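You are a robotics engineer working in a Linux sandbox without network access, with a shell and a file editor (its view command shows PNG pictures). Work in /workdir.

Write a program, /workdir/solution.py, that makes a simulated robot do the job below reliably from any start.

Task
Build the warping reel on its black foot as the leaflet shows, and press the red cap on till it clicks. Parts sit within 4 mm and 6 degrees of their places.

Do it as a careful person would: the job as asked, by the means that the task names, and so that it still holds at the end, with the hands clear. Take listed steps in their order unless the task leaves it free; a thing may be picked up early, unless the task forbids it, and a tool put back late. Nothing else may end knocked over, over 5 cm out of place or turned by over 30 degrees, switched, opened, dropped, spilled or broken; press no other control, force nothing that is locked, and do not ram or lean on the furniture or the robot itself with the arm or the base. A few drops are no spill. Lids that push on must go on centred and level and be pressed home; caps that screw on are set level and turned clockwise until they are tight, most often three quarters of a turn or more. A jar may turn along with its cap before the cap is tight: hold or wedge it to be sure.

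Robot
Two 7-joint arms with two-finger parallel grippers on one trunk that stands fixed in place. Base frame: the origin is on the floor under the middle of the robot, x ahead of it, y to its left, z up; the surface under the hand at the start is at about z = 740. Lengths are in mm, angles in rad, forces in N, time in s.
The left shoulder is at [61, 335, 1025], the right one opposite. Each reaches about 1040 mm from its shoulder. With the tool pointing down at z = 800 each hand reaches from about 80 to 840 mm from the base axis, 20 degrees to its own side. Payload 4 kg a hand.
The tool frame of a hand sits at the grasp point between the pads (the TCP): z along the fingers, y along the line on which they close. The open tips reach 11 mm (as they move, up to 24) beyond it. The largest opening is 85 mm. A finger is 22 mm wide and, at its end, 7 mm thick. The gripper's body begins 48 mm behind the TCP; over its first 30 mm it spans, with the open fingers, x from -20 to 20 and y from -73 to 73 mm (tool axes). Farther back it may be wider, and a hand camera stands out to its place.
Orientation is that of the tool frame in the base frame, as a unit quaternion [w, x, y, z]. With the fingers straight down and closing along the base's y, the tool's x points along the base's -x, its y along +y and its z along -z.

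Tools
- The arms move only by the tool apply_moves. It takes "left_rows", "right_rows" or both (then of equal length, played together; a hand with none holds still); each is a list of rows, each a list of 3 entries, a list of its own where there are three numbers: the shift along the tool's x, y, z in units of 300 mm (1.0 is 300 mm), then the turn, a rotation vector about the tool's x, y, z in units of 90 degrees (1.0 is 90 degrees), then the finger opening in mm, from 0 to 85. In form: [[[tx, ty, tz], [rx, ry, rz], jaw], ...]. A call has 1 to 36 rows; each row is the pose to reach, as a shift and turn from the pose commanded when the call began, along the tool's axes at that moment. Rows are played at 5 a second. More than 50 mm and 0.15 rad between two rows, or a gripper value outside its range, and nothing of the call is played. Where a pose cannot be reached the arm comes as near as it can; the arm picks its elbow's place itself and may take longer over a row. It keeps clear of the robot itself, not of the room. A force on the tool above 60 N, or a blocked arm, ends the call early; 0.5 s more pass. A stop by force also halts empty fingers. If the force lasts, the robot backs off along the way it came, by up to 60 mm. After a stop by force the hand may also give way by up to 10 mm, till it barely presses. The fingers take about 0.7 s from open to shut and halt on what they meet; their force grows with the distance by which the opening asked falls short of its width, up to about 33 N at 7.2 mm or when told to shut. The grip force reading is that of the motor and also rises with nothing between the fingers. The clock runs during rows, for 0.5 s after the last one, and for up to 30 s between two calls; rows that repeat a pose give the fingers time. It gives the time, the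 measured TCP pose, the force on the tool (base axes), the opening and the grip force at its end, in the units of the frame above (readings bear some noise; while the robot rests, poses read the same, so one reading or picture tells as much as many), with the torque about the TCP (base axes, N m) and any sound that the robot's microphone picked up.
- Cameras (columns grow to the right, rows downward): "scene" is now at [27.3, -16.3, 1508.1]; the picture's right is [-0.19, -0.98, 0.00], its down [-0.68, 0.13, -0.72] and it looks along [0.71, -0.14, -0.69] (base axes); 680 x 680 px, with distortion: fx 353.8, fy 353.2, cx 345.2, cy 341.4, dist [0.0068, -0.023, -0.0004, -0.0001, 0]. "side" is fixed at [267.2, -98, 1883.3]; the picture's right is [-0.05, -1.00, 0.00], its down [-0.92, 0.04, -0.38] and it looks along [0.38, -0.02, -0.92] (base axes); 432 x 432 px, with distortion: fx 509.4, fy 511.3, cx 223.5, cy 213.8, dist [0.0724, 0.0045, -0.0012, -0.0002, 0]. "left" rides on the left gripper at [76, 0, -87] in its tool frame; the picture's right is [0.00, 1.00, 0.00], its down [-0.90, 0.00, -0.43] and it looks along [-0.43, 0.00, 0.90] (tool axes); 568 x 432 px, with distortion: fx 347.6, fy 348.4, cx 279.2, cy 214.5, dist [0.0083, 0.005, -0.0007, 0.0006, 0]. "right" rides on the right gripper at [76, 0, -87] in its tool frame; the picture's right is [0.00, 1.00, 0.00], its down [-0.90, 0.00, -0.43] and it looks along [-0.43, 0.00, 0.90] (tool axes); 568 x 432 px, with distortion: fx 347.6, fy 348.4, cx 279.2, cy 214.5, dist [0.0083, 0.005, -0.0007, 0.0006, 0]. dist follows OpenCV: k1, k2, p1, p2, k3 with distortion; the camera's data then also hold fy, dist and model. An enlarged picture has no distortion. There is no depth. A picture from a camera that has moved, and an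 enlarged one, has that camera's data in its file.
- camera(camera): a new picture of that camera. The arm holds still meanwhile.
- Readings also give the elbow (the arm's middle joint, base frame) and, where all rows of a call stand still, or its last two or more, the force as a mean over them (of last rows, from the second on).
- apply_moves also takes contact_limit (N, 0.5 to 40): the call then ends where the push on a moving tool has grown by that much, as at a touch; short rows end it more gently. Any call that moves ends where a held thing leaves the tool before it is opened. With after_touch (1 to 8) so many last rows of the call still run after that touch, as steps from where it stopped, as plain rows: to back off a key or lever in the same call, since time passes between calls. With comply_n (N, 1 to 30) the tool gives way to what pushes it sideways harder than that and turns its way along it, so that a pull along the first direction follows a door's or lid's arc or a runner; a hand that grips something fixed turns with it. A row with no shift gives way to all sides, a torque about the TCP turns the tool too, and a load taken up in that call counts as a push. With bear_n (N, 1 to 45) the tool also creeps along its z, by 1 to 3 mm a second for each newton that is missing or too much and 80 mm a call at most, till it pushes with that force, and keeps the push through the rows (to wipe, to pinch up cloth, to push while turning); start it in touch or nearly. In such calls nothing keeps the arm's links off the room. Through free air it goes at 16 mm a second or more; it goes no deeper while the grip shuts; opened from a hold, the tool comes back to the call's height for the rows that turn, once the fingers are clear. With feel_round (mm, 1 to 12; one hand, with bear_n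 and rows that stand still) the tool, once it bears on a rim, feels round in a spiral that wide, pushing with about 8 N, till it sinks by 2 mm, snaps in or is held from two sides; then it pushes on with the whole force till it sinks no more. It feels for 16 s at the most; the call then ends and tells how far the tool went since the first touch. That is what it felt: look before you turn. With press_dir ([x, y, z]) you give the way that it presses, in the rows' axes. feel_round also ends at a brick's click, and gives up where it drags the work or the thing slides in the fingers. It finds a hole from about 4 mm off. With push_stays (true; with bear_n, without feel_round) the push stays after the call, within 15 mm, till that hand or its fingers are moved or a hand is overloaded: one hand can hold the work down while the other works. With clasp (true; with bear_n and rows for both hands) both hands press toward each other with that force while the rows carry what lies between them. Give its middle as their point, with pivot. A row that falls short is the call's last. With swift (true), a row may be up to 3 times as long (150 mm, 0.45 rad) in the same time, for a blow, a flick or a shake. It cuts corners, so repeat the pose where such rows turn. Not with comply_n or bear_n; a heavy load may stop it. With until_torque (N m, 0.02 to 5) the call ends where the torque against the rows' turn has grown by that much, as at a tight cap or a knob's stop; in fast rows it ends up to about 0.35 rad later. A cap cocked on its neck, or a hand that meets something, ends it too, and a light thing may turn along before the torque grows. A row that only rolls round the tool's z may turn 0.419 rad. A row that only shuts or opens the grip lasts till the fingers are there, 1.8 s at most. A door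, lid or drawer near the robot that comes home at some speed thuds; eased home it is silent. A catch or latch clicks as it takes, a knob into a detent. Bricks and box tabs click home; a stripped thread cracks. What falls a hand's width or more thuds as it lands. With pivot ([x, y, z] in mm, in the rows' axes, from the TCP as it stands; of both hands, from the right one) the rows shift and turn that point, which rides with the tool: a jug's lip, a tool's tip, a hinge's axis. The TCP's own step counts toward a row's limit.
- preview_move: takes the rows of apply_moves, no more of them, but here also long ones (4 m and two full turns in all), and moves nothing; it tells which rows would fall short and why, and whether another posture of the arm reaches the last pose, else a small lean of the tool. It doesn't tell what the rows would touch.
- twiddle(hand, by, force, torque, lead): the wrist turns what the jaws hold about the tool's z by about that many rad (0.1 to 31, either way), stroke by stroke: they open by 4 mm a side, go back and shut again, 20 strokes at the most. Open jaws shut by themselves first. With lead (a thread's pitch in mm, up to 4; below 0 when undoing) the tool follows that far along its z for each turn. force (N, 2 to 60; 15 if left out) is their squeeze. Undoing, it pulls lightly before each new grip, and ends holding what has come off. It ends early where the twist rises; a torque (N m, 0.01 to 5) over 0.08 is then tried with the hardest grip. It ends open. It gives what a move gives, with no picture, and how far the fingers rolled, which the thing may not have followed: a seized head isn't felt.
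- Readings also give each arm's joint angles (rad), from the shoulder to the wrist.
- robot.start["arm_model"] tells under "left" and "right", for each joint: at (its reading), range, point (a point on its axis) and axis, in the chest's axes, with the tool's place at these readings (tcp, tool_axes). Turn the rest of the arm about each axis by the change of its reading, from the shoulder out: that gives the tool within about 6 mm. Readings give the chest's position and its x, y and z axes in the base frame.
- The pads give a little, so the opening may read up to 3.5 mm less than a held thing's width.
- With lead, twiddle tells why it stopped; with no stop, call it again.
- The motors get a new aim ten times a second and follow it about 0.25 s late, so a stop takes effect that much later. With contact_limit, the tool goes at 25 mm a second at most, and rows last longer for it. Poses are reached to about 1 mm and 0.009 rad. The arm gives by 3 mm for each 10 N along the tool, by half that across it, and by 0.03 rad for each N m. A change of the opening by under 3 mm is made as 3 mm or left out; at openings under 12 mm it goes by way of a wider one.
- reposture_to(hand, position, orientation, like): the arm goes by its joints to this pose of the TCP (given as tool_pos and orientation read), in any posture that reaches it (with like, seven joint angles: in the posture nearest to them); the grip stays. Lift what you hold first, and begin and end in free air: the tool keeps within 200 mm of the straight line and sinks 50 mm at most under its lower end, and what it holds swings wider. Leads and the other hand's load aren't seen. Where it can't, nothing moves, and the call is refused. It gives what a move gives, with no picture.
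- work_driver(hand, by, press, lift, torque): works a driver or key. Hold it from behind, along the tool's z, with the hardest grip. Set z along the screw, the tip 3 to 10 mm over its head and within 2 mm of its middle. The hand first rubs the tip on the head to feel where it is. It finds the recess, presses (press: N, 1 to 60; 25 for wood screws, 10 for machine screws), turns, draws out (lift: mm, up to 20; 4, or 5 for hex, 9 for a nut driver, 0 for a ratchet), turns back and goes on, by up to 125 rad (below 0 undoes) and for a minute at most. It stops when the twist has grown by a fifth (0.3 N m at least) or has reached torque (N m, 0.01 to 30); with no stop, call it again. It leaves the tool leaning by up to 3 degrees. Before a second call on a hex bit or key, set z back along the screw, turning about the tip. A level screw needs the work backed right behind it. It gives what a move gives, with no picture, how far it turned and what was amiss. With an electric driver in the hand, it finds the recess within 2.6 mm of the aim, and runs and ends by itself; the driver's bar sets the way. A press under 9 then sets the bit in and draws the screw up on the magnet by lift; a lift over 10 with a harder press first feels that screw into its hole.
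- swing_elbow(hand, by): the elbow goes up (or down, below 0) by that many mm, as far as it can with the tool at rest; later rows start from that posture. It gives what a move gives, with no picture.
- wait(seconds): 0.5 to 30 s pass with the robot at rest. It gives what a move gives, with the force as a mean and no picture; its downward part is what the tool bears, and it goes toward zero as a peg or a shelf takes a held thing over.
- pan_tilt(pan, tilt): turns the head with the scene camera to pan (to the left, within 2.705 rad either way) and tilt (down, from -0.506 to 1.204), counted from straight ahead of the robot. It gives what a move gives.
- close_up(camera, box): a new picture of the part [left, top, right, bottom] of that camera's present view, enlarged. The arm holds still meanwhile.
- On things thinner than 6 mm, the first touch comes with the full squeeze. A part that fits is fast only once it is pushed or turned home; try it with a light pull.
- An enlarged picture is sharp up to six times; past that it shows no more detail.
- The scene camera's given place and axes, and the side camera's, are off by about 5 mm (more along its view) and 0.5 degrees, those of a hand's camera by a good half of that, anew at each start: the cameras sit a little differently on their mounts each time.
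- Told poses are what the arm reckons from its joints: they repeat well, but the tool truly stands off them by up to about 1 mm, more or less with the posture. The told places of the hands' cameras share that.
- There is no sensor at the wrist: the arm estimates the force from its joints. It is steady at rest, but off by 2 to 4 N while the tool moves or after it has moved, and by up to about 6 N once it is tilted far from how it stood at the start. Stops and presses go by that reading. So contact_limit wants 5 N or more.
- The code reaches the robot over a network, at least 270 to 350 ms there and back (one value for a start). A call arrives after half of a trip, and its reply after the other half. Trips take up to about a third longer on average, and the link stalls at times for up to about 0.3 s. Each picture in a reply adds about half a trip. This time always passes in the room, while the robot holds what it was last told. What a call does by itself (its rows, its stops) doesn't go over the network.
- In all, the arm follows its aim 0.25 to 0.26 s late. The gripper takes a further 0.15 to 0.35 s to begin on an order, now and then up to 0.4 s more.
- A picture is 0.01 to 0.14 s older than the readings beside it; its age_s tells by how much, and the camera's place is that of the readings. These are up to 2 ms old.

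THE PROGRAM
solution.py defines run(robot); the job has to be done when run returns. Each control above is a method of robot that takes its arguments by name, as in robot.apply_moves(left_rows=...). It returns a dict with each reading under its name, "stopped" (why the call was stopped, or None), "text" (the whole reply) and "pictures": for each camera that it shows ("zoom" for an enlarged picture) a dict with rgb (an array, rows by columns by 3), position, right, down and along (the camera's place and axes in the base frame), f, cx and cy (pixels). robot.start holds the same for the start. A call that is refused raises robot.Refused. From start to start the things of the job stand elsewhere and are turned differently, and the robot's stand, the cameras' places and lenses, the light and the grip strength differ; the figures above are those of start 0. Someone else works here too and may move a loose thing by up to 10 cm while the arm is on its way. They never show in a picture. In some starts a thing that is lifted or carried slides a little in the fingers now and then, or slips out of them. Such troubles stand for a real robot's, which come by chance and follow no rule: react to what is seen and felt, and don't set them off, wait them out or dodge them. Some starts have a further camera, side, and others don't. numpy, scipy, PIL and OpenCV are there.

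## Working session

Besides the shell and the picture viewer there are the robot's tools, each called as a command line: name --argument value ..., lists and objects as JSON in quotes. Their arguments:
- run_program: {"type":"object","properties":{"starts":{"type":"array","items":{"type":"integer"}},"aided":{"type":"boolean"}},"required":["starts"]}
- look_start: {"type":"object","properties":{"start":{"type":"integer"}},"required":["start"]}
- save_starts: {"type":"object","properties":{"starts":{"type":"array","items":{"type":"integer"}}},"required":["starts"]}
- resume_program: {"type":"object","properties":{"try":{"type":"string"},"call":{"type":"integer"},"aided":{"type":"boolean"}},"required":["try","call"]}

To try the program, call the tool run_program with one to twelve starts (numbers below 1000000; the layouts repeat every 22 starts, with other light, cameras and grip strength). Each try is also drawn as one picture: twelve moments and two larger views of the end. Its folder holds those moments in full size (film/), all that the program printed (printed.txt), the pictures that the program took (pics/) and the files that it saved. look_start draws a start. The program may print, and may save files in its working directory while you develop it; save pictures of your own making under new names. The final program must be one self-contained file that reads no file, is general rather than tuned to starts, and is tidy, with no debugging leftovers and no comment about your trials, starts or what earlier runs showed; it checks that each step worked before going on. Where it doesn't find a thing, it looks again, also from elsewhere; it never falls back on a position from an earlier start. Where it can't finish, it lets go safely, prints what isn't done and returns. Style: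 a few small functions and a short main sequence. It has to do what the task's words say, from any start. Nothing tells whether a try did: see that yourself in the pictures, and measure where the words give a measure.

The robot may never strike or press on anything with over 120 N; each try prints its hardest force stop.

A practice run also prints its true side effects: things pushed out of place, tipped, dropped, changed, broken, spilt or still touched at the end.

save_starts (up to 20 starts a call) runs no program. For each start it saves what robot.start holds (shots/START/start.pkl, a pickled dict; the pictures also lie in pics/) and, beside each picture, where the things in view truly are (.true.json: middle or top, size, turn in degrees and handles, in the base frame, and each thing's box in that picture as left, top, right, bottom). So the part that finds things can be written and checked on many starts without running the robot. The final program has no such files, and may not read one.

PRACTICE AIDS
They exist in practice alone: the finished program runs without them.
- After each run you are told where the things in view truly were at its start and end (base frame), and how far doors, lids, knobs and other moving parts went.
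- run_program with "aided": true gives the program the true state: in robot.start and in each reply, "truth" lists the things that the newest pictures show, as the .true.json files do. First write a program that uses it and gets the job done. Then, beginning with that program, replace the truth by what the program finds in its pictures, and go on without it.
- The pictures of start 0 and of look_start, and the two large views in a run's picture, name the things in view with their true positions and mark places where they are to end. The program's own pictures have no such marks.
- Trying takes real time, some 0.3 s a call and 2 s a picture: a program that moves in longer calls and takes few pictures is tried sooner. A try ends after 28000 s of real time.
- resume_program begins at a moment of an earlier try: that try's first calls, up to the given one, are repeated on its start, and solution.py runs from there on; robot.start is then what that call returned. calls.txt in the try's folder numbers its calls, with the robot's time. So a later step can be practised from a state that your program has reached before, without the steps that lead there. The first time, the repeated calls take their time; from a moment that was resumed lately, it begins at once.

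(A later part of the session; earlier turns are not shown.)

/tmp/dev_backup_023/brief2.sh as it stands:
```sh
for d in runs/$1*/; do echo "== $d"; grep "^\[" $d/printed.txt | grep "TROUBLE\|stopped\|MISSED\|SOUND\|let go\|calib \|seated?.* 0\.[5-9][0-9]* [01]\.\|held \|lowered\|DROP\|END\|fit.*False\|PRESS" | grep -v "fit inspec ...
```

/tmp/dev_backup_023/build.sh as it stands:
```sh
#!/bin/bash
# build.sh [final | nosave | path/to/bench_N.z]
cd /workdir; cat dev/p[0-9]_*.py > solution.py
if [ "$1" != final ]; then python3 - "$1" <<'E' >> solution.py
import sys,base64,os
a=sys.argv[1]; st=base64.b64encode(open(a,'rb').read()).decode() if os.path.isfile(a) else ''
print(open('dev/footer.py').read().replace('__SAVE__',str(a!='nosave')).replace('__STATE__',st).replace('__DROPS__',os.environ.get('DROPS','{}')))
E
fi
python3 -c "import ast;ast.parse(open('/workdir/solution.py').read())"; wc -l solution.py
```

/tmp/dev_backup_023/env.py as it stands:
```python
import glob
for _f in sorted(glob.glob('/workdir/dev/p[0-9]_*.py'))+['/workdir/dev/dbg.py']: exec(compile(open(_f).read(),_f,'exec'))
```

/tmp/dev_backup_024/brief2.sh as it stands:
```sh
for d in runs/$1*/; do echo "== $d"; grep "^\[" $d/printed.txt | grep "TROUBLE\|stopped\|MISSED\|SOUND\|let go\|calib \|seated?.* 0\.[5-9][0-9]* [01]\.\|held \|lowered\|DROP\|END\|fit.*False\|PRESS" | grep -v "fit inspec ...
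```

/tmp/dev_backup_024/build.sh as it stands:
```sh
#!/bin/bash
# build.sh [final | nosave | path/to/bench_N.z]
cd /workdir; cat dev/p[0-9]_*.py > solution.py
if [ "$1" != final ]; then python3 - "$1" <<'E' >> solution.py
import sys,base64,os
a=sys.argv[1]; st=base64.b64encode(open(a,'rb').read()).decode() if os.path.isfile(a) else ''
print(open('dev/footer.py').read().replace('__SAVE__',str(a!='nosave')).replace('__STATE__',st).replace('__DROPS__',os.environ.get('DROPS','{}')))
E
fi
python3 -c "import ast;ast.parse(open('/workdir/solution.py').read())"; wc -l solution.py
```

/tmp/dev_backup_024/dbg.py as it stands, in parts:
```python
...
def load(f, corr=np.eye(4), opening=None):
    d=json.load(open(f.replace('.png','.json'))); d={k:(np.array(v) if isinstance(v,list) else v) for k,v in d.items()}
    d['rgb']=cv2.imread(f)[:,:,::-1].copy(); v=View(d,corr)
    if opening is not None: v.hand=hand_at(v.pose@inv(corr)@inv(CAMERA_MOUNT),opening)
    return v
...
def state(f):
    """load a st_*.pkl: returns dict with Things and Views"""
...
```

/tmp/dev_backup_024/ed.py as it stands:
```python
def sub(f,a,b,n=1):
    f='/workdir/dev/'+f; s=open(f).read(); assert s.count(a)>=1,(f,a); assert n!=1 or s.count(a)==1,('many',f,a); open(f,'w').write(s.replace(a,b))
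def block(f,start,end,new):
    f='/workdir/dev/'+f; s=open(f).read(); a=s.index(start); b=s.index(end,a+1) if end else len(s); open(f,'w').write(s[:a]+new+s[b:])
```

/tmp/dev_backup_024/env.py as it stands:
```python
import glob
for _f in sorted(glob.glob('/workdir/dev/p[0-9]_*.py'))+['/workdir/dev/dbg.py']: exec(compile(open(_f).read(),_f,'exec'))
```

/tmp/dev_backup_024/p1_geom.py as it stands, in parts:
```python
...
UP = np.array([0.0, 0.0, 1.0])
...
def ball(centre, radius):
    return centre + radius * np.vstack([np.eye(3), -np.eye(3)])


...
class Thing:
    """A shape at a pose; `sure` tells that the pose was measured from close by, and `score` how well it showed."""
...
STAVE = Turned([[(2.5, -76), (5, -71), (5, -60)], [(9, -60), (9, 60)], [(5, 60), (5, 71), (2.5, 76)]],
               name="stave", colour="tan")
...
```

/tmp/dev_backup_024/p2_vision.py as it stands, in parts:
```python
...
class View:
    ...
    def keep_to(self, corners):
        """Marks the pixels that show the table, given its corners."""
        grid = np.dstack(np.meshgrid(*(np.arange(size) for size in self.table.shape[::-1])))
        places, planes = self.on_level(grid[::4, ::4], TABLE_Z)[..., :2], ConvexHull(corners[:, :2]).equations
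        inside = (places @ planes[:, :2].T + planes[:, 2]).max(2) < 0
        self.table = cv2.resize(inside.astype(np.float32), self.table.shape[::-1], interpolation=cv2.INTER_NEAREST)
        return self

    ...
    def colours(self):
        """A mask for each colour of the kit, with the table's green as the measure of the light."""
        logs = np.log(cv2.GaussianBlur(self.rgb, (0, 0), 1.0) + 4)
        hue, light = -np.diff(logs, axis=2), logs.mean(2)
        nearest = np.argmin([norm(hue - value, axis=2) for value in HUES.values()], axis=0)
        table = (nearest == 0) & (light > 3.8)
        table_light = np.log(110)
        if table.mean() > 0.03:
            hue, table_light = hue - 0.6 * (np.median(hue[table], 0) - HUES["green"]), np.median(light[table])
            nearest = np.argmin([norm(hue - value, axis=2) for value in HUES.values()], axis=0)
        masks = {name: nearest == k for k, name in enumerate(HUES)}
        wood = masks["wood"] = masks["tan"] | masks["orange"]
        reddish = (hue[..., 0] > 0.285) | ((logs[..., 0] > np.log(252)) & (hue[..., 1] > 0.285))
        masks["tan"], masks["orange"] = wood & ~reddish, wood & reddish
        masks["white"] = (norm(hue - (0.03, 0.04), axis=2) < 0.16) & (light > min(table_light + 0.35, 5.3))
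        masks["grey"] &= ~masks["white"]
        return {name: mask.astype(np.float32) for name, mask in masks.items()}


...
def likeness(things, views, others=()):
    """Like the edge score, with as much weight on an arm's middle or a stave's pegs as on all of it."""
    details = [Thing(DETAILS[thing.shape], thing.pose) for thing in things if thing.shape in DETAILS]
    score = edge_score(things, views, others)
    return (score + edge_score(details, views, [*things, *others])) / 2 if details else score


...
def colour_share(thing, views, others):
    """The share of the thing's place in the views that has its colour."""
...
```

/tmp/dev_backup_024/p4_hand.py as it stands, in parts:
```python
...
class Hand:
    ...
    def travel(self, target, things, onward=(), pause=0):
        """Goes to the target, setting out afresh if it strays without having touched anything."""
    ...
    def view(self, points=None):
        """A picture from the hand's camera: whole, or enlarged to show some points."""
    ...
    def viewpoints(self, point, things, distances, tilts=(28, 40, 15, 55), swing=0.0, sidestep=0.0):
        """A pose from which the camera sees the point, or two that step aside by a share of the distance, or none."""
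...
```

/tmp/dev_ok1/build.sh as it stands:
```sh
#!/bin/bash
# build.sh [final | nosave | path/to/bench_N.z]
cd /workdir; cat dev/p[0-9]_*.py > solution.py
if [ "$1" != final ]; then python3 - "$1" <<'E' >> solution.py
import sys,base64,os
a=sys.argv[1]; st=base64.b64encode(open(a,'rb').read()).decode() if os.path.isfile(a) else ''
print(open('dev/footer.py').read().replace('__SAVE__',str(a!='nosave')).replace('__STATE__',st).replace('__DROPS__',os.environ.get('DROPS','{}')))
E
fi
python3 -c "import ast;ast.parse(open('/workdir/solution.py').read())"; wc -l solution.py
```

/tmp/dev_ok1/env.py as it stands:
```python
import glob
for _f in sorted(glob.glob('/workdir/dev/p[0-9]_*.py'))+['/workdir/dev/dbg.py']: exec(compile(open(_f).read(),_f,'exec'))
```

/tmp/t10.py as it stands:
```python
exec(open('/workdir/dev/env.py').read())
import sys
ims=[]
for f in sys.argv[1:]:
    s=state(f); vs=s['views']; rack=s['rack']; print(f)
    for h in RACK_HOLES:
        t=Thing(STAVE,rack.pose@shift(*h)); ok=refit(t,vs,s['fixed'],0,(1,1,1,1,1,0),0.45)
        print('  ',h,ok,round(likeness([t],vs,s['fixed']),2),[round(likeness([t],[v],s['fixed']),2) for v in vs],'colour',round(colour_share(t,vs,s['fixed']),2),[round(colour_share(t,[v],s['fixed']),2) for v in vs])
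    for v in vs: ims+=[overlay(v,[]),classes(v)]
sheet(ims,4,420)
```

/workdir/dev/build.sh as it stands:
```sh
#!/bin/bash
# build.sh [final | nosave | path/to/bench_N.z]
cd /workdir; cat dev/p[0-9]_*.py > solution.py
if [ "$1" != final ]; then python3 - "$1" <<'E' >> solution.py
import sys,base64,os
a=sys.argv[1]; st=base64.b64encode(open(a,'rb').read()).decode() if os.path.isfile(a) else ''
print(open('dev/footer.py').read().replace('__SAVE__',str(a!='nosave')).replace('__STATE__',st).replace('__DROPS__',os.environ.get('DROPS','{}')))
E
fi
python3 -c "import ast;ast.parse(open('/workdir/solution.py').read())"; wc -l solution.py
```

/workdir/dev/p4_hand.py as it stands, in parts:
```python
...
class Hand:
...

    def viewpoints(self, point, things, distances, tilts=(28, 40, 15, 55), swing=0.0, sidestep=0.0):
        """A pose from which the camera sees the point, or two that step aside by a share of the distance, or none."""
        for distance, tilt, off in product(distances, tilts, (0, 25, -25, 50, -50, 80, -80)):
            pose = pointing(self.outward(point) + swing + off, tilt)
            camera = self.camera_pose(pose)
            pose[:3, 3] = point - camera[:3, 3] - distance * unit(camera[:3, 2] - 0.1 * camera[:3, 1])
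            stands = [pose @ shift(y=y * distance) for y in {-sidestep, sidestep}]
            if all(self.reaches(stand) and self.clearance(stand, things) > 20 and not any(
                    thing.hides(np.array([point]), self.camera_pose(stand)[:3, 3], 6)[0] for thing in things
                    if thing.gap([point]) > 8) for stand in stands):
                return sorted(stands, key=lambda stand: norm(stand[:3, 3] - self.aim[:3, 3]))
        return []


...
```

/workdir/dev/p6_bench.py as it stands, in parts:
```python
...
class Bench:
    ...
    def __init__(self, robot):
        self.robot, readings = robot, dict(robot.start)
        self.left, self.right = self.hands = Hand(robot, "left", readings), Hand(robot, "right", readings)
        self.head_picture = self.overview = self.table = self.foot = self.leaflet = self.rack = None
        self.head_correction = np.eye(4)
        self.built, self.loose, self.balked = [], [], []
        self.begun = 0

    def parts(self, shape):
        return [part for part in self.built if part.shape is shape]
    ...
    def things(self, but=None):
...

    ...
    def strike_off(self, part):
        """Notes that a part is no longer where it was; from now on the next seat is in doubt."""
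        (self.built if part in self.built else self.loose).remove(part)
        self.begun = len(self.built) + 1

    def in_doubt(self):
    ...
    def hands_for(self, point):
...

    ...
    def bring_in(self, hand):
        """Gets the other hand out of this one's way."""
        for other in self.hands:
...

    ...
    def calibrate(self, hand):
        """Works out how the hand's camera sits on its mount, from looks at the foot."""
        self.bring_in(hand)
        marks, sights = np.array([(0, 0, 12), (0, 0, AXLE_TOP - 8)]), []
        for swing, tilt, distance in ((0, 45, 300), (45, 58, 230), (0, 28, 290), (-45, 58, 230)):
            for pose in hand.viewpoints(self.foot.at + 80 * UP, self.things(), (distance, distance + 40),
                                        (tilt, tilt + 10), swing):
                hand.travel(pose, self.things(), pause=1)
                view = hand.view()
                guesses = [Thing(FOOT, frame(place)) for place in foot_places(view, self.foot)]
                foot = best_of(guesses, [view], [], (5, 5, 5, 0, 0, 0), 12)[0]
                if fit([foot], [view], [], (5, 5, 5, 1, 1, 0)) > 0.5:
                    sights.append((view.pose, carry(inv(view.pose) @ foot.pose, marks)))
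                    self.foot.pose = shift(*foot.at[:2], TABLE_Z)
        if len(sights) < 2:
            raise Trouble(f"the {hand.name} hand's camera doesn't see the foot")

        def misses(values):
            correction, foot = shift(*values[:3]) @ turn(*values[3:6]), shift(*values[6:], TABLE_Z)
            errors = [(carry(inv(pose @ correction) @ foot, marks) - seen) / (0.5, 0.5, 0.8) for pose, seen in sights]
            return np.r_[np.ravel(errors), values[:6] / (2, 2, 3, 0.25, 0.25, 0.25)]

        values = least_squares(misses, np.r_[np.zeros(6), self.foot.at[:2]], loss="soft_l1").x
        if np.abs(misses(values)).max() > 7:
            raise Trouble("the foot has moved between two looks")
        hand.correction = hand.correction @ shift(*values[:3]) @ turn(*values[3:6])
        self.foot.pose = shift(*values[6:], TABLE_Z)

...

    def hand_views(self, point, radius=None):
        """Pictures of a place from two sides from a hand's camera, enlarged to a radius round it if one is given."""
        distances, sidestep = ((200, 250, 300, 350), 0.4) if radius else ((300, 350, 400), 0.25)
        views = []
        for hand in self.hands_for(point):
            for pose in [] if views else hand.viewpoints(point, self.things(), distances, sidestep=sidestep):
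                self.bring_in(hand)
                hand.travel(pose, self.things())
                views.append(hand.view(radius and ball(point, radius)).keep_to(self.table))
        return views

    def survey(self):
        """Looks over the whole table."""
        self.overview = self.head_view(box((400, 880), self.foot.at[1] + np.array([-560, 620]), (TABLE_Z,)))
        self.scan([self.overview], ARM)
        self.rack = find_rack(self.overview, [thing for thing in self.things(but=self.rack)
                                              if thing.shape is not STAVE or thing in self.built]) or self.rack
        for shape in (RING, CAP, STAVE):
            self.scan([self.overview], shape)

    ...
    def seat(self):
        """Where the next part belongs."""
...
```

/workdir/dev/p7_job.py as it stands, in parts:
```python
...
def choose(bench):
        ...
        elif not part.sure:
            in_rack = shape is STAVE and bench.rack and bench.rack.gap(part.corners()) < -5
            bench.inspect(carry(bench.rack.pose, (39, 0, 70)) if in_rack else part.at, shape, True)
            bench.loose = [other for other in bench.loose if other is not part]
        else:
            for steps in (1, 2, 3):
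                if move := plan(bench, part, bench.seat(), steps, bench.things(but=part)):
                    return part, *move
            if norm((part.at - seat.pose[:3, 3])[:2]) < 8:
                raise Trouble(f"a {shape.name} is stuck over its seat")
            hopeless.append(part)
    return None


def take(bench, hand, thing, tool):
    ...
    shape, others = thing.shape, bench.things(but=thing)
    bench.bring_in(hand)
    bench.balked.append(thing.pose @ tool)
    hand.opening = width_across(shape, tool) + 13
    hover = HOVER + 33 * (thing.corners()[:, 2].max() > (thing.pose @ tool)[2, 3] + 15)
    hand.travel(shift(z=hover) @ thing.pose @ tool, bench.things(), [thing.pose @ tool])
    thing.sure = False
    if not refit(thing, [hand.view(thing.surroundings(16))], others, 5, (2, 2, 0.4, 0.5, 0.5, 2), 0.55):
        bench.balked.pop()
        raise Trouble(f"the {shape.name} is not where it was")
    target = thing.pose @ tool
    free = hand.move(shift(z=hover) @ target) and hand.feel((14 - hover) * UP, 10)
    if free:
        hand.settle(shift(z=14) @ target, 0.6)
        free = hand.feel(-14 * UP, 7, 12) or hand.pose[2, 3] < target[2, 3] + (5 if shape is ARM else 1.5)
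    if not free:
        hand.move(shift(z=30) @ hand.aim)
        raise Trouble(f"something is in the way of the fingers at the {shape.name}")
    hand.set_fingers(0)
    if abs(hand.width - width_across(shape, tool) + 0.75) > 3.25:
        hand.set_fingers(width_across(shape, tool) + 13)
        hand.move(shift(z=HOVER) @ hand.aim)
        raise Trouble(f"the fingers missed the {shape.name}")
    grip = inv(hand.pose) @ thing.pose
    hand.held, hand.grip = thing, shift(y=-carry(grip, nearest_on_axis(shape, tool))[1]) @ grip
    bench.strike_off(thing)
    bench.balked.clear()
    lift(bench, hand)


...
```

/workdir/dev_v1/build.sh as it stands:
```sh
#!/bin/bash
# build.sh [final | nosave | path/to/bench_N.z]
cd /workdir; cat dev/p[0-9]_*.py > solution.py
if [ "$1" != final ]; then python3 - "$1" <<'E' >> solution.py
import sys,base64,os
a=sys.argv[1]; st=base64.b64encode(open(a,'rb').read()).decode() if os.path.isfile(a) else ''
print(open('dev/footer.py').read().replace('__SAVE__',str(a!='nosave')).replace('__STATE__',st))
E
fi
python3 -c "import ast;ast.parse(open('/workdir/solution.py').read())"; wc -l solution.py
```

```bash
cd /workdir/dev && cat ed.py && cat footer.py | head -160
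```

```text
def sub(f,a,b,n=1):
    f='/workdir/dev/'+f; s=open(f).read(); assert s.count(a)>=1,(f,a); assert n!=1 or s.count(a)==1,('many',f,a); open(f,'w').write(s.replace(a,b))
def block(f,start,end,new):
    f='/workdir/dev/'+f; s=open(f).read(); a=s.index(start); b=s.index(end,a+1) if end else len(s); open(f,'w').write(s[:a]+new+s[b:])


# ================================================================ DEV FOOTER
_MAXT=4; _DROPS=__DROPS__; _SAVE=__SAVE__; _STATE='__STATE__'
import time as _time, pickle as _pickle, traceback as _tb, inspect as _insp
_S = dict(n=0, bench=None, truth={}, t0=_time.time())
def _desc(t):
    return f"{t.shape.name or 'x'} {np.round(t.at,1).tolist()} yaw {bearing(t.pose[:3,0]):.1f} lean {np.round(np.degrees(np.arcsin(np.clip(t.pose[:2,2],-1,1))),1).tolist()}{'' if t.pose[2,2]>0 else ' DOWN'}"
def _log(*a):
    b=_S['bench']; print(f"[{b.left.readings.get('time',0):.0f}s #{_S['n']}]" if b else '', *a)
class _Robot:
    def __init__(s, r): s._r=r; s.start=r.start
    def __getattr__(s, name):
        f=getattr(s._r,name)
        if not callable(f) or isinstance(f,type): return f
        def g(**k):
            r=f(**k); _S['n']+=1
            if 'truth' in r: _S['truth']=r['truth']
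            if r.get('stopped'): _log('   stopped:',r['stopped'][:110])
            for key in r:
                if 'sound' in key or 'hear' in key: _log('   SOUND',repr(key),r[key],[l for l in r['text'].splitlines() if str(r[key]) in l])
            for p in r.get('pictures',{}).values(): p['call']=_S['n']
            return r
        return g
def _ov(tag, things, views, others=()):
    ims=[]
    for view in views:
        im=np.clip(view.rgb,0,255).astype(np.uint8)[:,:,::-1].copy()
        for t in things:
            P,_=visible_edges([t],view,[o for o in list(others)+list(things) if o is not t])
            for u,v in view.pixels(P): cv2.circle(im,(int(round(u*16)),int(round(v*16))),10,(255,255,0),-1,cv2.LINE_AA,4)
        ims.append(cv2.copyMakeBorder(im,0,max(0,440-im.shape[0]),0,0,cv2.BORDER_CONSTANT))
    h=min(i.shape[0] for i in ims)
    cv2.imwrite(f"ov_{_S['n']:03d}_{tag}.jpg",np.hstack([i[:h] for i in ims]),[1,88])
_names={id(v):k for k,v in list(globals().items()) if isinstance(v,Shape)}
def _dump(tag, views, **extra):
    b=_S['bench']; T=lambda t:t and (_names[id(t.shape)],t.pose.copy(),t.sure)
    _pickle.dump(dict(tag=tag,views=[(v._call,v._corr,v._hand) for v in views],foot=T(b.foot),leaflet=T(b.leaflet),rack=T(b.rack),built=[T(t) for t in b.built],loose=[T(t) for t in b.loose],table=b.table,
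        hands={h.name:(h.pose,T(h.held),h.grip,h.correction) for h in (b.left,b.right)},truth=_S['truth'],**extra),open(f"st_{_S['n']:03d}_{tag}.pkl",'wb'))
_vi=View.__init__
def _view_init(s,picture,correction=np.eye(4),hand=()):
    _vi(s,picture,correction,hand); s._call=np.array(picture['position']).tolist()+[picture['f'],picture['cx'],picture['cy']]; s._corr=correction; s._hand=(hand[0].pose,hand[0].shape.corners[:,1].max()*2-15) if len(hand) else None
View.__init__=_view_init
def _wrap(owner,name,after=None,before=None):
    f=owner[name] if isinstance(owner,dict) else getattr(owner,name)
    def g(*a,**k):
        if before: before(*a,**k)
        r=None
        try:
            r=f(*a,**k); return r
        finally:
            if after:
                try: after(r,*a,**k)
                except Exception: _tb.print_exc()
    if isinstance(owner,dict): owner[name]=g
    else: setattr(owner,name,g)
_G=globals()
_wrap(Bench,'__init__',lambda r,b,*a:_S.update(bench=b))
_wrap(Bench,'find_fixtures',lambda r,b:_log('fixtures',_desc(b.foot),_desc(b.leaflet)))
_wrap(Bench,'calibrate',lambda r,b,h:_log('calib',h.name,np.round(h.correction[:3,3],2),np.round(turn_of(h.correction),2),_desc(b.foot)))
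def _after_scan(r,b,views,shape,sure=None):
    _log('scan',len(views),shape.name,'' if sure is None else 'sure')
    if len(views)>1 or shape is STAVE: _ov('scan',b.things(),views)
    for t in b.loose+[b.rack]*(STAVE is shape and b.rack is not None):
        if t.shape is shape or t is b.rack: _log('     ',_desc(t),t.sure,round(likeness([t],views,b.things(but=t)),2))
_wrap(Bench,'scan',_after_scan,lambda b,views,shape,sure=None:_dump('scan_'+_names[id(shape)],views,shape=_names[id(shape)]))
def _after_fit(r,thing,views,others,*a,**k):
    who=_insp.stack()[2].function
    if who=='<genexpr>': who=_insp.stack()[3].function
    if who in ('take','measure_seat','calibrate','follow_foot','inspect'): _log('   fit',who,_desc(thing),r,round(likeness([thing],views,others),2))
    if who in ('take',): _ov(who,[thing],views,others); _dump(who,views,thing=(_names[id(thing.shape)],thing.pose))
_wrap(_G,'refit',_after_fit)
def _after_best(r,guesses,views,others,*a,**k):
    who=_insp.stack()[2].function
    if who=='spot_on_seat':
        _log('   seated?',_desc(r[0]),round(r[1],2),round(colour_share(r[0],views,others),2))
        if _insp.stack()[4].function=='put_on': _ov('seated',[r[0]],views,others); _dump('seated',views,thing=(_names[id(r[0].shape)],r[0].pose))
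_wrap(_G,'best_of',_after_best)
def _after_upright(r,stave,views,others,least):
    up,ln=Thing(STAVE,frame(stave.at)),Thing(STAVE,frame(stave.at)); search([up],views,others,2); sway(ln,views,others)
    a=fit([up],views,others,(1,1,0.5,0.5,0.5,0)); b=fit([ln],views,others,(1,1,0.5,2,2,0))
    _log('   upright?',r,len(views),np.round(stave.at[:2]),round(a,2),'lean',np.round(np.degrees(ln.pose[:2,2]),1),round(b,2),'glint',is_covered(stave,others) and [round(float(hole_light(stave,v)),2) for v in views])
    if not r or len(views)>1: _ov('upright',[ln],views,others)
    if stave is _S['bench'].parts(STAVE)[0] or len(views)>1: _dump('upright',views)
_wrap(_G,'is_upright',_after_upright)
def _tool(p): return f"at {np.round(p[:3,3],1).tolist()} head {wrapped(bearing(p[:3,1])+90):.0f} tilt {np.degrees(np.arccos(-p[2,2])):.0f}"
_wrap(_G,'take',lambda r,b,h,t,tool:_log('took',h.name,h.width,_tool(h.pose),h.readings[h.name+'_joint angles']),lambda b,h,t,tool:_log('TAKE',_desc(t),_tool(t.pose@tool)))
def _before_held(h,views,o=()): _S['g0']=h.held.pose.copy(); _dump('held',views)
_wrap(_G,'measure_held',lambda r,h,views,o=():_log('held',_desc(h.held),'moved',np.round(h.held.at-_S['g0'][:3,3],1),np.round(turn_of(h.held.pose@inv(_S['g0'])),1),round(likeness([h.held],views,o),2)),_before_held)
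_wrap(_G,'measure_seat',lambda r,b,h,views,seat:(_log('seat',r is not None and np.round(r[:3,3],1),_tool(h.pose),h.readings[h.name+'_joint angles']),_ov('seat',[h.held,b.foot]+b.built,views)))
_wrap(_G,'lower',lambda r,h,seat:_log('lowered:',r,'off',h.held and np.round(h.held.at-seat[:3,3],1),h.readings[h.name+'_ft_force']),lambda h,seat:_log('over: off',np.round(h.held.at-seat[:3,3],1)))
_wrap(_G,'let_go',lambda r,h:_log('   let go',np.round(h.pose[:3,3]-(_S['lg']@shift(z=-32))[:3,3],1)) if norm(h.pose[:3,3]-(_S['lg']@shift(z=-32))[:3,3])>2.5 else 0,lambda h:_S.update(lg=h.pose))
def _save(r,b,shape):
    T=lambda t:t and (_names[id(t.shape)],t.pose.copy(),t.sure)
    small=lambda p:{k:(np.zeros(v.shape,np.uint8) if k=='rgb' else v) for k,v in p.items()}
    st={k:v for k,v in b.robot.start.items() if k not in ('pictures','truth')}; st['pictures']={k:small(v) for k,v in b.robot.start['pictures'].items()}
    b.left.note(b.robot.wait(seconds=0.5))
    d=dict(green=np.packbits(b.overview.colours['green']>0),ov=(b.overview.f,b.overview.centre,b.overview.pose,b.overview.rgb.shape),start=st,head=small(b.head_picture),hc=b.head_correction,table=b.table,foot=T(b.foot),leaflet=T(b.leaflet),rack=T(b.rack),built=[T(t) for t in b.built],loose=[T(t) for t in b.loose],
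           hands={h.name:(h.aim,h.opening,h.correction) for h in (b.left,b.right)},n=_S['n'])
    import zlib; open(f"bench_{_S['n']}.z",'wb').write(zlib.compress(_pickle.dumps(d))); _log('SAVED',len(b.built),'built')
if _SAVE:
    _wrap(_G,'put_on',lambda r,b,h:h.held or _save(r,b,None)); _wrap(Bench,'get_ready',lambda r,b:_save(r,b,None))
if _STATE:
    import zlib,base64
    _D=_pickle.loads(zlib.decompress(base64.b64decode(_STATE))); _S['n']=_D['n']
    def _T(t):
        if not t: return None
        x=Thing(_G[t[0]],t[1]); x.sure=t[2]; return x
    def _restore(b):
        b.head_picture,b.head_correction,b.table=_D['head'],_D['hc'],_D['table']
        b.foot,b.leaflet,b.rack=_T(_D['foot']),_T(_D['leaflet']),_T(_D['rack']); b.built=[_T(t) for t in _D['built']]; b.loose=[_T(t) for t in _D['loose']]
        if 'ov' in _D:
            v=b.overview=View.__new__(View); v.f,v.centre,v.pose,sh=_D['ov']; v.eye=v.pose[:3,3]; v.rgb=np.zeros(sh,np.uint8); v.colours={'green':np.unpackbits(_D['green'])[:sh[0]*sh[1]].reshape(sh[:2]).astype(np.float32)}
        for h in (b.left,b.right): h.aim,h.opening,h.correction=_D['hands'][h.name]
    Bench.get_ready=_restore
_play=Hand.play
def _drop_play(h,poses,**k):
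    b=_S['bench']; n=len(b.built)
    if h.held and _DROPS.get(n) and {'travel','line_up'}<={f.function for f in _insp.stack()}:
        i=max(1,int(len(poses)*_DROPS[n].pop(0))); _play(h,poses[:i]); _log('DROP',_desc(h.held)); h.opening=round(h.width)+15
        h.held=None; _play(h,poses[i:i+2] or poses[-1:]); h.opening=0; _play(h,[h.aim]*3)
        raise Trouble('test drop')
    ok=_play(h,poses,**k)
    if 'bear_n' in k or k.get('contact_limit')==16: _log('   PRESS',{a:v for a,v in k.items() if a!='press_dir'},np.round(poses[-1][:3,3],1),np.round(h.pose[:3,3],1),h.readings[h.name+'_ft_force'],h.readings.get('the '+h.name+' tool went since the first touch'))
    elif not ok and h.readings['stopped'] and h.held: _log('   held at',np.round(h.held.at,1),h.readings[h.name+'_ft_force'])
    elif not ok and not h.readings['stopped']:
        m=inv(poses[-1])@h.pose; _log('   MISSED',h.name,np.round(m[:3,3],1),np.round(turn_of(m),1),h.joints.tolist(),_tool(poses[-1]),len(poses))
    return ok
Hand.play=_drop_play
def _timed(owner,name):
    t=[]
    _wrap(owner,name,lambda r,*a,**k:(lambda d:d>1.5 and _log('   CPU',name,round(d,1)))(_time.process_time()-t.pop()),lambda *a,**k:t.append(_time.process_time()))
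for _o,_n in ((_G,'plan'),(Hand,'travel'),(Bench,'scan'),(Hand,'viewpoints'),(_G,'measure_held'),(_G,'find_rack'),(Bench,'seat'),(_G,'stand_by')): _timed(_o,_n)
_ea=Hand.ease
def _ease(h,poses): e=_ea(h,poses); _S.setdefault('ease',[]).append(round(float(e),2)); return e
Hand.ease=_ease
def _after_travel(r,h,*a,**k):
    e=_S.pop('ease',[]); now=h.linkage.leeway(h.joints,[h.pose],0)[0]
    if len(e)>1 or now<0.4 or min(e,default=0)<0.35: _log('   travel',h.name,e,'now',round(now,2),h.joints.tolist())
_wrap(Hand,'travel',_after_travel)
_ti=Trouble.__init__
class _Abort(Exception): pass
def _trouble(s,*a):
    _ti(s,*a); _log('TROUBLE',*a); k=len(_S['bench'].built); _S.setdefault('tr',[]).append(k)
    if _S['tr'].count(k)>_MAXT: raise _Abort()
Trouble.__init__=_trouble
_run=run
def run(robot):
    r=_Robot(robot)
    if _STATE: r.start={**_D['start'],**{k:v for k,v in robot.start.items() if k!='pictures'}}
    try: _run(r)
    except _Abort: pass
    finally: _log('END wall',round(_time.time()-_S['t0']),'cpu',round(_time.process_time()))
```

```bash
cd /workdir && rm -rf /tmp/dev_backup_028 && cp -r dev /tmp/dev_backup_028 && PYTHONPATH=/workdir/dev python3 - <<'E'
from ed import *
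sub('p2_vision.py','''        wood = masks["wood"] = masks["tan"] | masks["orange"]
        reddish = (hue[..., 0] > 0.285) | ((logs[..., 0] > np.log(252)) & (hue[..., 1] > 0.285))
        masks["tan"], masks["orange"] = wood & ~reddish, wood & reddish
''','''        wood, burnt_out = masks["tan"] | masks["orange"], logs[..., 0] > np.log(252)
        reddish = (hue[..., 0] > 0.285) | (burnt_out & (hue[..., 1] > 0.285))
        masks["tan"], masks["orange"], masks["wood"] = wood & ~reddish, wood & reddish, wood | burnt_out
''')
sub('p6_bench.py','''        self.begun = 0

''','''        self.begun = self.looks = 0

''')
sub('p6_bench.py','''        self.begun = len(self.built) + 1
''','''        self.begun, self.looks = len(self.built) + 1, 0
''')
block('p6_bench.py','    def hand_views(self','    def survey(self)','''    def hand_views(self, point, radius=None):
        """Two pictures of a place from a hand's camera, enlarged to a radius round it if one is given.

        Till a part has been taken, each further look comes from another side.
        """
        distances, sidestep = ((200, 250, 300, 350), 0.4) if radius else ((300, 350, 400), 0.25)
        swing, views = (0, 30, -30, 55, -55)[self.looks % 5], []
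        self.looks += 1
        for hand in self.hands_for(point):
            for pose in [] if views else hand.viewpoints(point, self.things(), distances, swing, sidestep):
                self.bring_in(hand)
                hand.travel(pose, self.things())
                views.append(hand.view(radius and ball(point, radius)).keep_to(self.table))
        return views

''')
sub('p4_hand.py','''def viewpoints(self, point, things, distances, tilts=(28, 40, 15, 55), swing=0.0, sidestep=0.0):''','''def viewpoints(self, point, things, distances, swing, sidestep=0.0, tilts=(28, 40, 15, 55)):''')
sub('p6_bench.py','''            for pose in hand.viewpoints(self.foot.at + 80 * UP, self.things(), (distance, distance + 40),
                                        (tilt, tilt + 10), swing):''','''            for pose in hand.viewpoints(self.foot.at + 80 * UP, self.things(), (distance, distance + 40), swing,
                                        tilts=(tilt, tilt + 10)):''')
sub('p7_job.py','''        bench.balked.pop()
''','')
sub('p7_job.py','''            if norm((part.at - seat.pose[:3, 3])[:2]) < 8:
                raise''','''            bench.balked.clear()
            if norm((part.at - seat.pose[:3, 3])[:2]) < 8:
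                raise''')
E
dev/build.sh; python3 /tmp/t10.py runs/028_start26/st_121_scan_STAVE.pkl runs/028_start26/st_196_scan_STAVE.pkl; ls runs/028_start58/st_14*
```

```text
2060 solution.py
runs/028_start26/st_121_scan_STAVE.pkl
   (10, -30, 84.0) True 0.6 [np.float64(0.5), np.float64(0.69)] colour 0.96 [np.float32(0.99), np.float32(0.92)]
   (10, 30, 84.0) True 0.61 [np.float64(0.64), np.float64(0.58)] colour 0.99 [np.float32(1.0), np.float32(0.97)]
   (68, -30, 84.0) True 0.6 [np.float64(0.46), np.float64(0.74)] colour 0.98 [np.float32(0.99), np.float32(0.97)]
   (68, 30, 84.0) True 0.66 [np.float64(0.65), np.float64(0.68)] colour 0.99 [np.float32(1.0), np.float32(0.99)]
runs/028_start26/st_196_scan_STAVE.pkl
   (10, -30, 84.0) True 0.56 [np.float64(0.46), np.float64(0.66)] colour 0.97 [np.float32(0.98), np.float32(0.97)]
   (10, 30, 84.0) False 0.07 [np.float64(0.05), np.float64(0.09)] colour 0.86 [np.float32(0.72), np.float32(1.0)]
   (68, -30, 84.0) False 0.09 [np.float64(0.09), np.float64(0.08)] colour 0.83 [np.float32(0.98), np.float32(0.67)]
   (68, 30, 84.0) False 0.09 [np.float64(0.1), np.float64(0.08)] colour 0.71 [np.float32(0.73), np.float32(0.69)]
runs/028_start58/st_146_seated.pkl
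runs/028_start58/st_149_scan_ARM.pkl
runs/028_start58/st_149_scan_CAP.pkl
runs/028_start58/st_149_scan_RING.pkl
runs/028_start58/st_149_scan_STAVE.pkl
```

```bash
cd /workdir && cat > /tmp/t11.py <<'E'
exec(open('/workdir/dev/env.py').read())
import sys,pickle
f='runs/028_start58/st_146_seated.pkl'
s=state(f); d=pickle.load(open(f,'rb')); vs=s['views']
t=Thing(STAVE,d['thing'][1])
print(round(likeness([t],vs,s['fixed']),2),colour_share(t,vs,s['fixed']))
E
python3 /tmp/t11.py; cat dev/mockall.sh; bash dev/mockall.sh 2>&1 | tail -30
```

```text
0.77 0.97241795
cd /workdir; export OMP_NUM_THREADS=1 OPENBLAS_NUM_THREADS=1; (python3 dev/mock.py 0 1 2 3 4 5 7 8 -v > /tmp/mock1.txt 2>&1 &  python3 dev/mock.py 9 11 12 13 14 16 17 19 -v > /tmp/mock2.txt 2>&1; wait); cat /tmp/mock[12].txt | grep -v "take \|put " | awk '/reposture/ {printf "R "; next} /least/ && !/calib/ {printf "%s ", $NF; next} /calib/ {printf "%s | ", $3; next} /^start/ {printf "%s: ", $2; next} {print}'
R R 0: Traceback (most recent call last):
  File "/workdir/dev/mock.py", line 87, in <module>
    for pose in h.viewpoints(b.foot.at + 80 * UP, b.things(), (distance, distance + 40), (tilt, tilt + 10), swing): h.travel(pose,b.things())
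                ~~~~~~~~~~~~^^^^^^^^^^^^^^^^^^^^^^^^^^^^^^^^^^^^^^^^^^^^^^^^^^^^^^^^^^^^^^^^^^^^^^^^^^^^^^^^^^^^^^
  File "/workdir/dev/p4_hand.py", line 296, in viewpoints
    pose = pointing(self.outward(point) + swing + off, tilt)
  File "/workdir/dev/p1_geom.py", line 88, in pointing
    return turn(z=heading) @ turn(y=-tilt) @ turn(x=180)
           ~~~~^^^^^^^^^^^
  File "/workdir/dev/p1_geom.py", line 36, in turn
    axes = Rotation.from_rotvec([x, y, z], degrees=True).as_matrix()
           ~~~~~~~~~~~~~~~~~~~~^^^^^^^^^^^^^^^^^^^^^^^^^
  File "scipy/spatial/transform/_rotation.pyx", line 1275, in scipy.spatial.transform._rotation.Rotation.from_rotvec
ValueError: setting an array element with a sequence. The requested array has an inhomogeneous shape after 1 dimensions. The detected shape was (3,) + inhomogeneous part.
R R 9: Traceback (most recent call last):
  File "/workdir/dev/mock.py", line 87, in <module>
    for pose in h.viewpoints(b.foot.at + 80 * UP, b.things(), (distance, distance + 40), (tilt, tilt + 10), swing): h.travel(pose,b.things())
                ~~~~~~~~~~~~^^^^^^^^^^^^^^^^^^^^^^^^^^^^^^^^^^^^^^^^^^^^^^^^^^^^^^^^^^^^^^^^^^^^^^^^^^^^^^^^^^^^^^
  File "/workdir/dev/p4_hand.py", line 296, in viewpoints
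    pose = pointing(self.outward(point) + swing + off, tilt)
  File "/workdir/dev/p1_geom.py", line 88, in pointing
    return turn(z=heading) @ turn(y=-tilt) @ turn(x=180)
           ~~~~^^^^^^^^^^^
  File "/workdir/dev/p1_geom.py", line 36, in turn
    axes = Rotation.from_rotvec([x, y, z], degrees=True).as_matrix()
           ~~~~~~~~~~~~~~~~~~~~^^^^^^^^^^^^^^^^^^^^^^^^^
  File "scipy/spatial/transform/_rotation.pyx", line 1275, in scipy.spatial.transform._rotation.Rotation.from_rotvec
ValueError: setting an array element with a sequence. The requested array has an inhomogeneous shape after 1 dimensions. The detected shape was (3,) + inhomogeneous part.
```

```bash
cd /workdir && sed -i 's/(distance, distance + 40), (tilt, tilt + 10), swing)/(distance, distance + 40), swing, tilts=(tilt, tilt + 10))/' dev/mock.py && grep -n viewpoints dev/mock.py && bash dev/mockall.sh 2>&1 | tail -30; bash dev/brief2.sh 028 | grep -n "go home" ; grep -n -B14 -A6 "go home" runs/028_start22/printed.txt runs/028_start23/printed.txt | cut -c1-230
```

```text
87:                for pose in h.viewpoints(b.foot.at + 80 * UP, b.things(), (distance, distance + 40), swing, tilts=(tilt, tilt + 10)): h.travel(pose,b.things())
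R R 0: R 0.7 | 0.92 R 0.58 0.65 1.16 1.41 1.28 1.28 0.97 1.0 R 1.13 R    built 10 yaw -80 robot s 468 cpu 17
R R 1: 0.62 | 0.37 R 0.7 R 0.53 R 1.29 1.55 1.32 1.43 0.8 R 0.89 R 1.23 R    built 10 yaw -65 robot s 479 cpu 22
R R 2: R 0.68 | 0.89 R 0.57 0.64 1.19 0.99 1.38 1.39 1.05 1.07 R 1.32 R    built 10 yaw 95 robot s 465 cpu 21
R R 3: 0.6 | 1.07 0.47 0.54 1.26 1.27 1.08 1.16 0.8 R 0.83 R 0.97 R    built 10 yaw -75 robot s 462 cpu 16
R R 4: 0.57 | 1.1 R 0.65 0.72 R 1.35 1.26 1.14 1.22 R 0.94 R 0.88 R 0.88 R    built 10 yaw -70 robot s 471 cpu 16
R R 5: 0.68 | 0.44 R 0.57 0.65 1.08 1.44 1.29 1.37 0.6 R 0.81 R 1.18 R    built 10 yaw -65 robot s 466 cpu 20
R R 7: R 0.48 | 0.49 R 0.56 0.63 R 1.21 1.43 1.23 1.31 R 1.09 0.7 R 0.69 R    built 10 yaw 105 robot s 474 cpu 19
R R 8: 0.57 | 1.05 0.91 1.0 R 1.08 1.38 1.07 1.16 1.31 1.09 R 0.86 R    built 10 yaw -45 robot s 457 cpu 13
R R 9: 0.61 | 0.77 0.78 0.91 R 1.11 1.37 1.16 1.24 R 1.25 0.4 R 0.4 R    built 10 yaw -55 robot s 463 cpu 17
R R 11: 0.53 | 1.07 R 0.63 0.7 R 1.23 1.29 1.13 1.2 R 1.05 0.92 R 0.92 R    built 10 yaw -70 robot s 471 cpu 16
R R 12: R 0.59 | 0.59 R 0.58 R 0.52 R 1.49 1.5 1.28 1.56 R 0.52 R 0.7 R 0.67 R    built 10 yaw -80 robot s 500 cpu 33
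R R 13: 0.59 | 0.41 R 0.51 0.58 1.09 1.44 1.3 1.37 0.31 R 0.3 R 0.74 R    built 10 yaw -75 robot s 468 cpu 24
R R 14: R 0.68 | 0.58 0.57 0.65 1.2 0.98 1.24 1.31 1.01 1.04 R 1.09 R    built 10 yaw -80 robot s 476 cpu 23
R R 16: R 0.48 | 0.73 R 0.6 0.55 1.07 1.55 1.55 1.24 R 0.34 R 0.77 R R 0.41 R    built 10 yaw -75 robot s 495 cpu 19
R R 17: 0.67 | 0.62 R 0.93 0.31 1.06 1.53 1.24 1.32 1.0 R 1.04 R 1.14 R    built 10 yaw -60 robot s 461 cpu 21
R R 19: 0.65 | 0.44 R 0.54 1.01 R 1.06 1.41 1.19 1.27 1.11 R 0.63 R 0.63 R    built 10 yaw 125 robot s 463 cpu 21
41:[610s #254] TROUBLE the cross arm doesn't go home
88:[613s #245] TROUBLE the cross arm doesn't go home
runs/028_start22/printed.txt-165-[554s #231]    CPU scan 1.9
runs/028_start22/printed.txt-166-[554s #231] TAKE cross arm [709.2, 270.1, 755.8] yaw 0.9 lean [-0.2, 0.7] DOWN at [656.2, 269.1, 774.2] head 1 tilt 35
runs/028_start22/printed.txt-167-[558s #233]    fit take cross arm [709.7, 269.9, 755.9] yaw 0.9 lean [-0.2, 0.7] DOWN True 0.91
runs/028_start22/printed.txt-168-[572s #241] took left 25.8 at [656.9, 269.3, 820.0] head 1 tilt 35 [0.347, 0.707, 0.281, 1.936, 0.613, -0.098, -0.827]
runs/028_start22/printed.txt-169-[580s #244] held cross arm [688.0, -108.8, 964.7] yaw 10.5 lean [0.4, -0.3] DOWN moved [ 0.3 -0.3 -0.5] [ 0.  -0.3 -0.2] 0.89
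runs/028_start22/printed.txt-170-[580s #244]    fit follow_foot foot [695.1, -137.2, 740.0] yaw 0.0 lean [0.0, 0.0] True 0.71
runs/028_start22/printed.txt-171-[580s #244]    fit measure_seat x [695.3, -137.4, 740.0] yaw 0.0 lean [0.0, -0.0] True 0.66
runs/028_start22/printed.txt-172-[580s #244] seat [ 695.3 -137.4  921. ] at [635.6, -118.2, 983.5] head 11 tilt 35 [1.049, 0.867, 0.436, 0.942, 0.204, 1.03, -1.079]
runs/028_start22/printed.txt-173-[588s #249] over: off [-0.1 -0.  38.1]
runs/028_start22/printed.txt-174-[598s #251]    PRESS {'contact_limit': 16} [ 643.2 -147.8  953.6] [ 643.2 -148.5  954.3] [-1.7, -0.6, -0.7] None
runs/028_start22/printed.txt-175-[606s #252]    PRESS {'contact_limit': 16} [ 643.2 -147.8  944.3] [ 643.2 -148.6  950.1] [-3.0, 0.1, 5.5] None
runs/028_start22/printed.txt-176-[606s #253]    stopped: stopped in row 6 (left hand): the force on the tool changed by as much as was asked; the commanded pose now li
runs/028_start22/printed.txt-177-[608s #253]    held at [ 695.5 -138.3  931.6] [-5.1, 0.4, 0.3]
runs/028_start22/printed.txt-178-[608s #253] lowered: False off [ 0.2 -0.9 10.6] [-5.1, 0.4, 0.3]
runs/028_start22/printed.txt:179:[610s #254] TROUBLE the cross arm doesn't go home
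runs/028_start22/printed.txt:180:the cross arm doesn't go home
runs/028_start22/printed.txt-181-[612s #257] held cross arm [688.8, -106.8, 963.6] yaw 11.3 lean [-0.7, -0.2] DOWN moved [-0.4  0.3  0.2] [-0.1  0.5  0.1] 0.9
runs/028_start22/printed.txt-182-[612s #257]    fit follow_foot foot [694.8, -137.2, 740.0] yaw 0.0 lean [0.0, 0.0] True 0.72
runs/028_start22/printed.txt-183-[612s #257]    fit measure_seat x [695.1, -137.1, 740.0] yaw 0.0 lean [0.0, -0.0] True 0.68
runs/028_start22/printed.txt-184-[612s #257] seat [ 695.1 -137.1  921. ] at [637.1, -117.2, 982.8] head 11 tilt 35 [1.038, 0.878, 0.429, 0.916, 0.201, 1.058, -1.08]
runs/028_start22/printed.txt-185-[622s #263] over: off [-0.5  0.1 38.7]
runs/028_start22/printed.txt-186-[632s #265]    PRESS {'contact_limit': 16} [ 642.8 -146.4  953. ] [ 643.2 -146.   952.7] [-1.7, 1.0, -0.8] None
--
runs/028_start23/printed.txt-151-[564s #223]    upright? True 1 [728. -12.] 0.72 lean [-0.3  0.2] 0.72 glint False
runs/028_start23/printed.txt-152-[564s #223]    upright? True 1 [510. -91.] 0.83 lean [-0.6  0.3] 0.83 glint False
runs/028_start23/printed.txt-153-[564s #223] TAKE cross arm [593.4, 256.6, 755.8] yaw 5.4 lean [0.2, -1.8] at [540.7, 251.0, 774.1] head 5 tilt 35
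runs/028_start23/printed.txt-154-[575s #224]    travel left [0.27, 0.35, 0.3, 0.34, 0.19, 0.89] now 1.25 [0.784, 0.67, 0.632, 2.283, 0.314, -0.283, -0.792]
runs/028_start23/printed.txt-155-[575s #225]    fit take cross arm [593.5, 256.0, 755.8] yaw 5.4 lean [0.3, -1.6] True 0.83
runs/028_start23/printed.txt-156-[589s #234] took left 26.0 at [541.1, 250.1, 819.3] head 5 tilt 35 [0.759, 0.649, 0.604, 2.278, 0.314, -0.26, -0.77]
runs/028_start23/printed.txt-157-[600s #238] held cross arm [648.4, -41.0, 965.1] yaw -69.4 lean [0.0, -0.0] moved [-0.2 -0.8 -0.5] [0.2 0.1 0.3] 0.84
runs/028_start23/printed.txt-158-[600s #238]    fit follow_foot foot [620.5, -49.8, 740.0] yaw -0.0 lean [-0.0, -0.0] True 0.81
runs/028_start23/printed.txt-159-[600s #238]    fit measure_seat x [620.6, -49.8, 740.0] yaw -0.0 lean [-0.0, 0.0] True 0.65
runs/028_start23/printed.txt-160-[600s #238] seat [620.6 -49.8 921. ] at [630.3, 9.3, 984.2] head -70 tilt 35 [-0.192, 0.822, -0.967, 1.351, 0.328, 0.773, 0.607]
runs/028_start23/printed.txt-161-[608s #243] over: off [-0.   0.3 38. ]
runs/028_start23/printed.txt-162-[608s #244]    stopped: stopped in row 13 (left hand): the force on the tool changed by as much as was asked; the commanded pose now l
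runs/028_start23/printed.txt-163-[611s #244]    held at [620.5 -49.8 939.8] [-1.8, -2.5, -2.5]
runs/028_start23/printed.txt-164-[611s #244] lowered: False off [-0.1 -0.1 18.8] [-1.8, -2.5, -2.5]
runs/028_start23/printed.txt:165:[613s #245] TROUBLE the cross arm doesn't go home
runs/028_start23/printed.txt:166:the cross arm doesn't go home
runs/028_start23/printed.txt-167-[615s #248] held cross arm [648.7, -39.8, 963.6] yaw -69.8 lean [-0.3, 0.9] moved [ 0.1 -0.5 -0.8] [-0.8 -0.3 -0.4] 0.85
runs/028_start23/printed.txt-168-[615s #248]    fit follow_foot foot [620.6, -49.4, 740.0] yaw -0.0 lean [-0.0, -0.0] True 0.81
runs/028_start23/printed.txt-169-[615s #248]    fit measure_seat x [620.7, -49.4, 740.0] yaw -0.0 lean [0.0, -0.0] True 0.67
runs/028_start23/printed.txt-170-[615s #248] seat [620.7 -49.4 921. ] at [630.5, 11.0, 983.4] head -70 tilt 35 [-0.195, 0.82, -0.962, 1.354, 0.318, 0.768, 0.618]
runs/028_start23/printed.txt-171-[624s #254] over: off [ 0.2 -0.4 37.7]
runs/028_start23/printed.txt-172-[629s #255] lowered: True off [-0.6 -0.5 -0.7] [-0.2, -1.2, 1.9]
```

```bash
cd /workdir && dev/build.sh nosave && awk 'length>120' dev/p[0-9]_*.py | head
```

```text
2060 solution.py
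```

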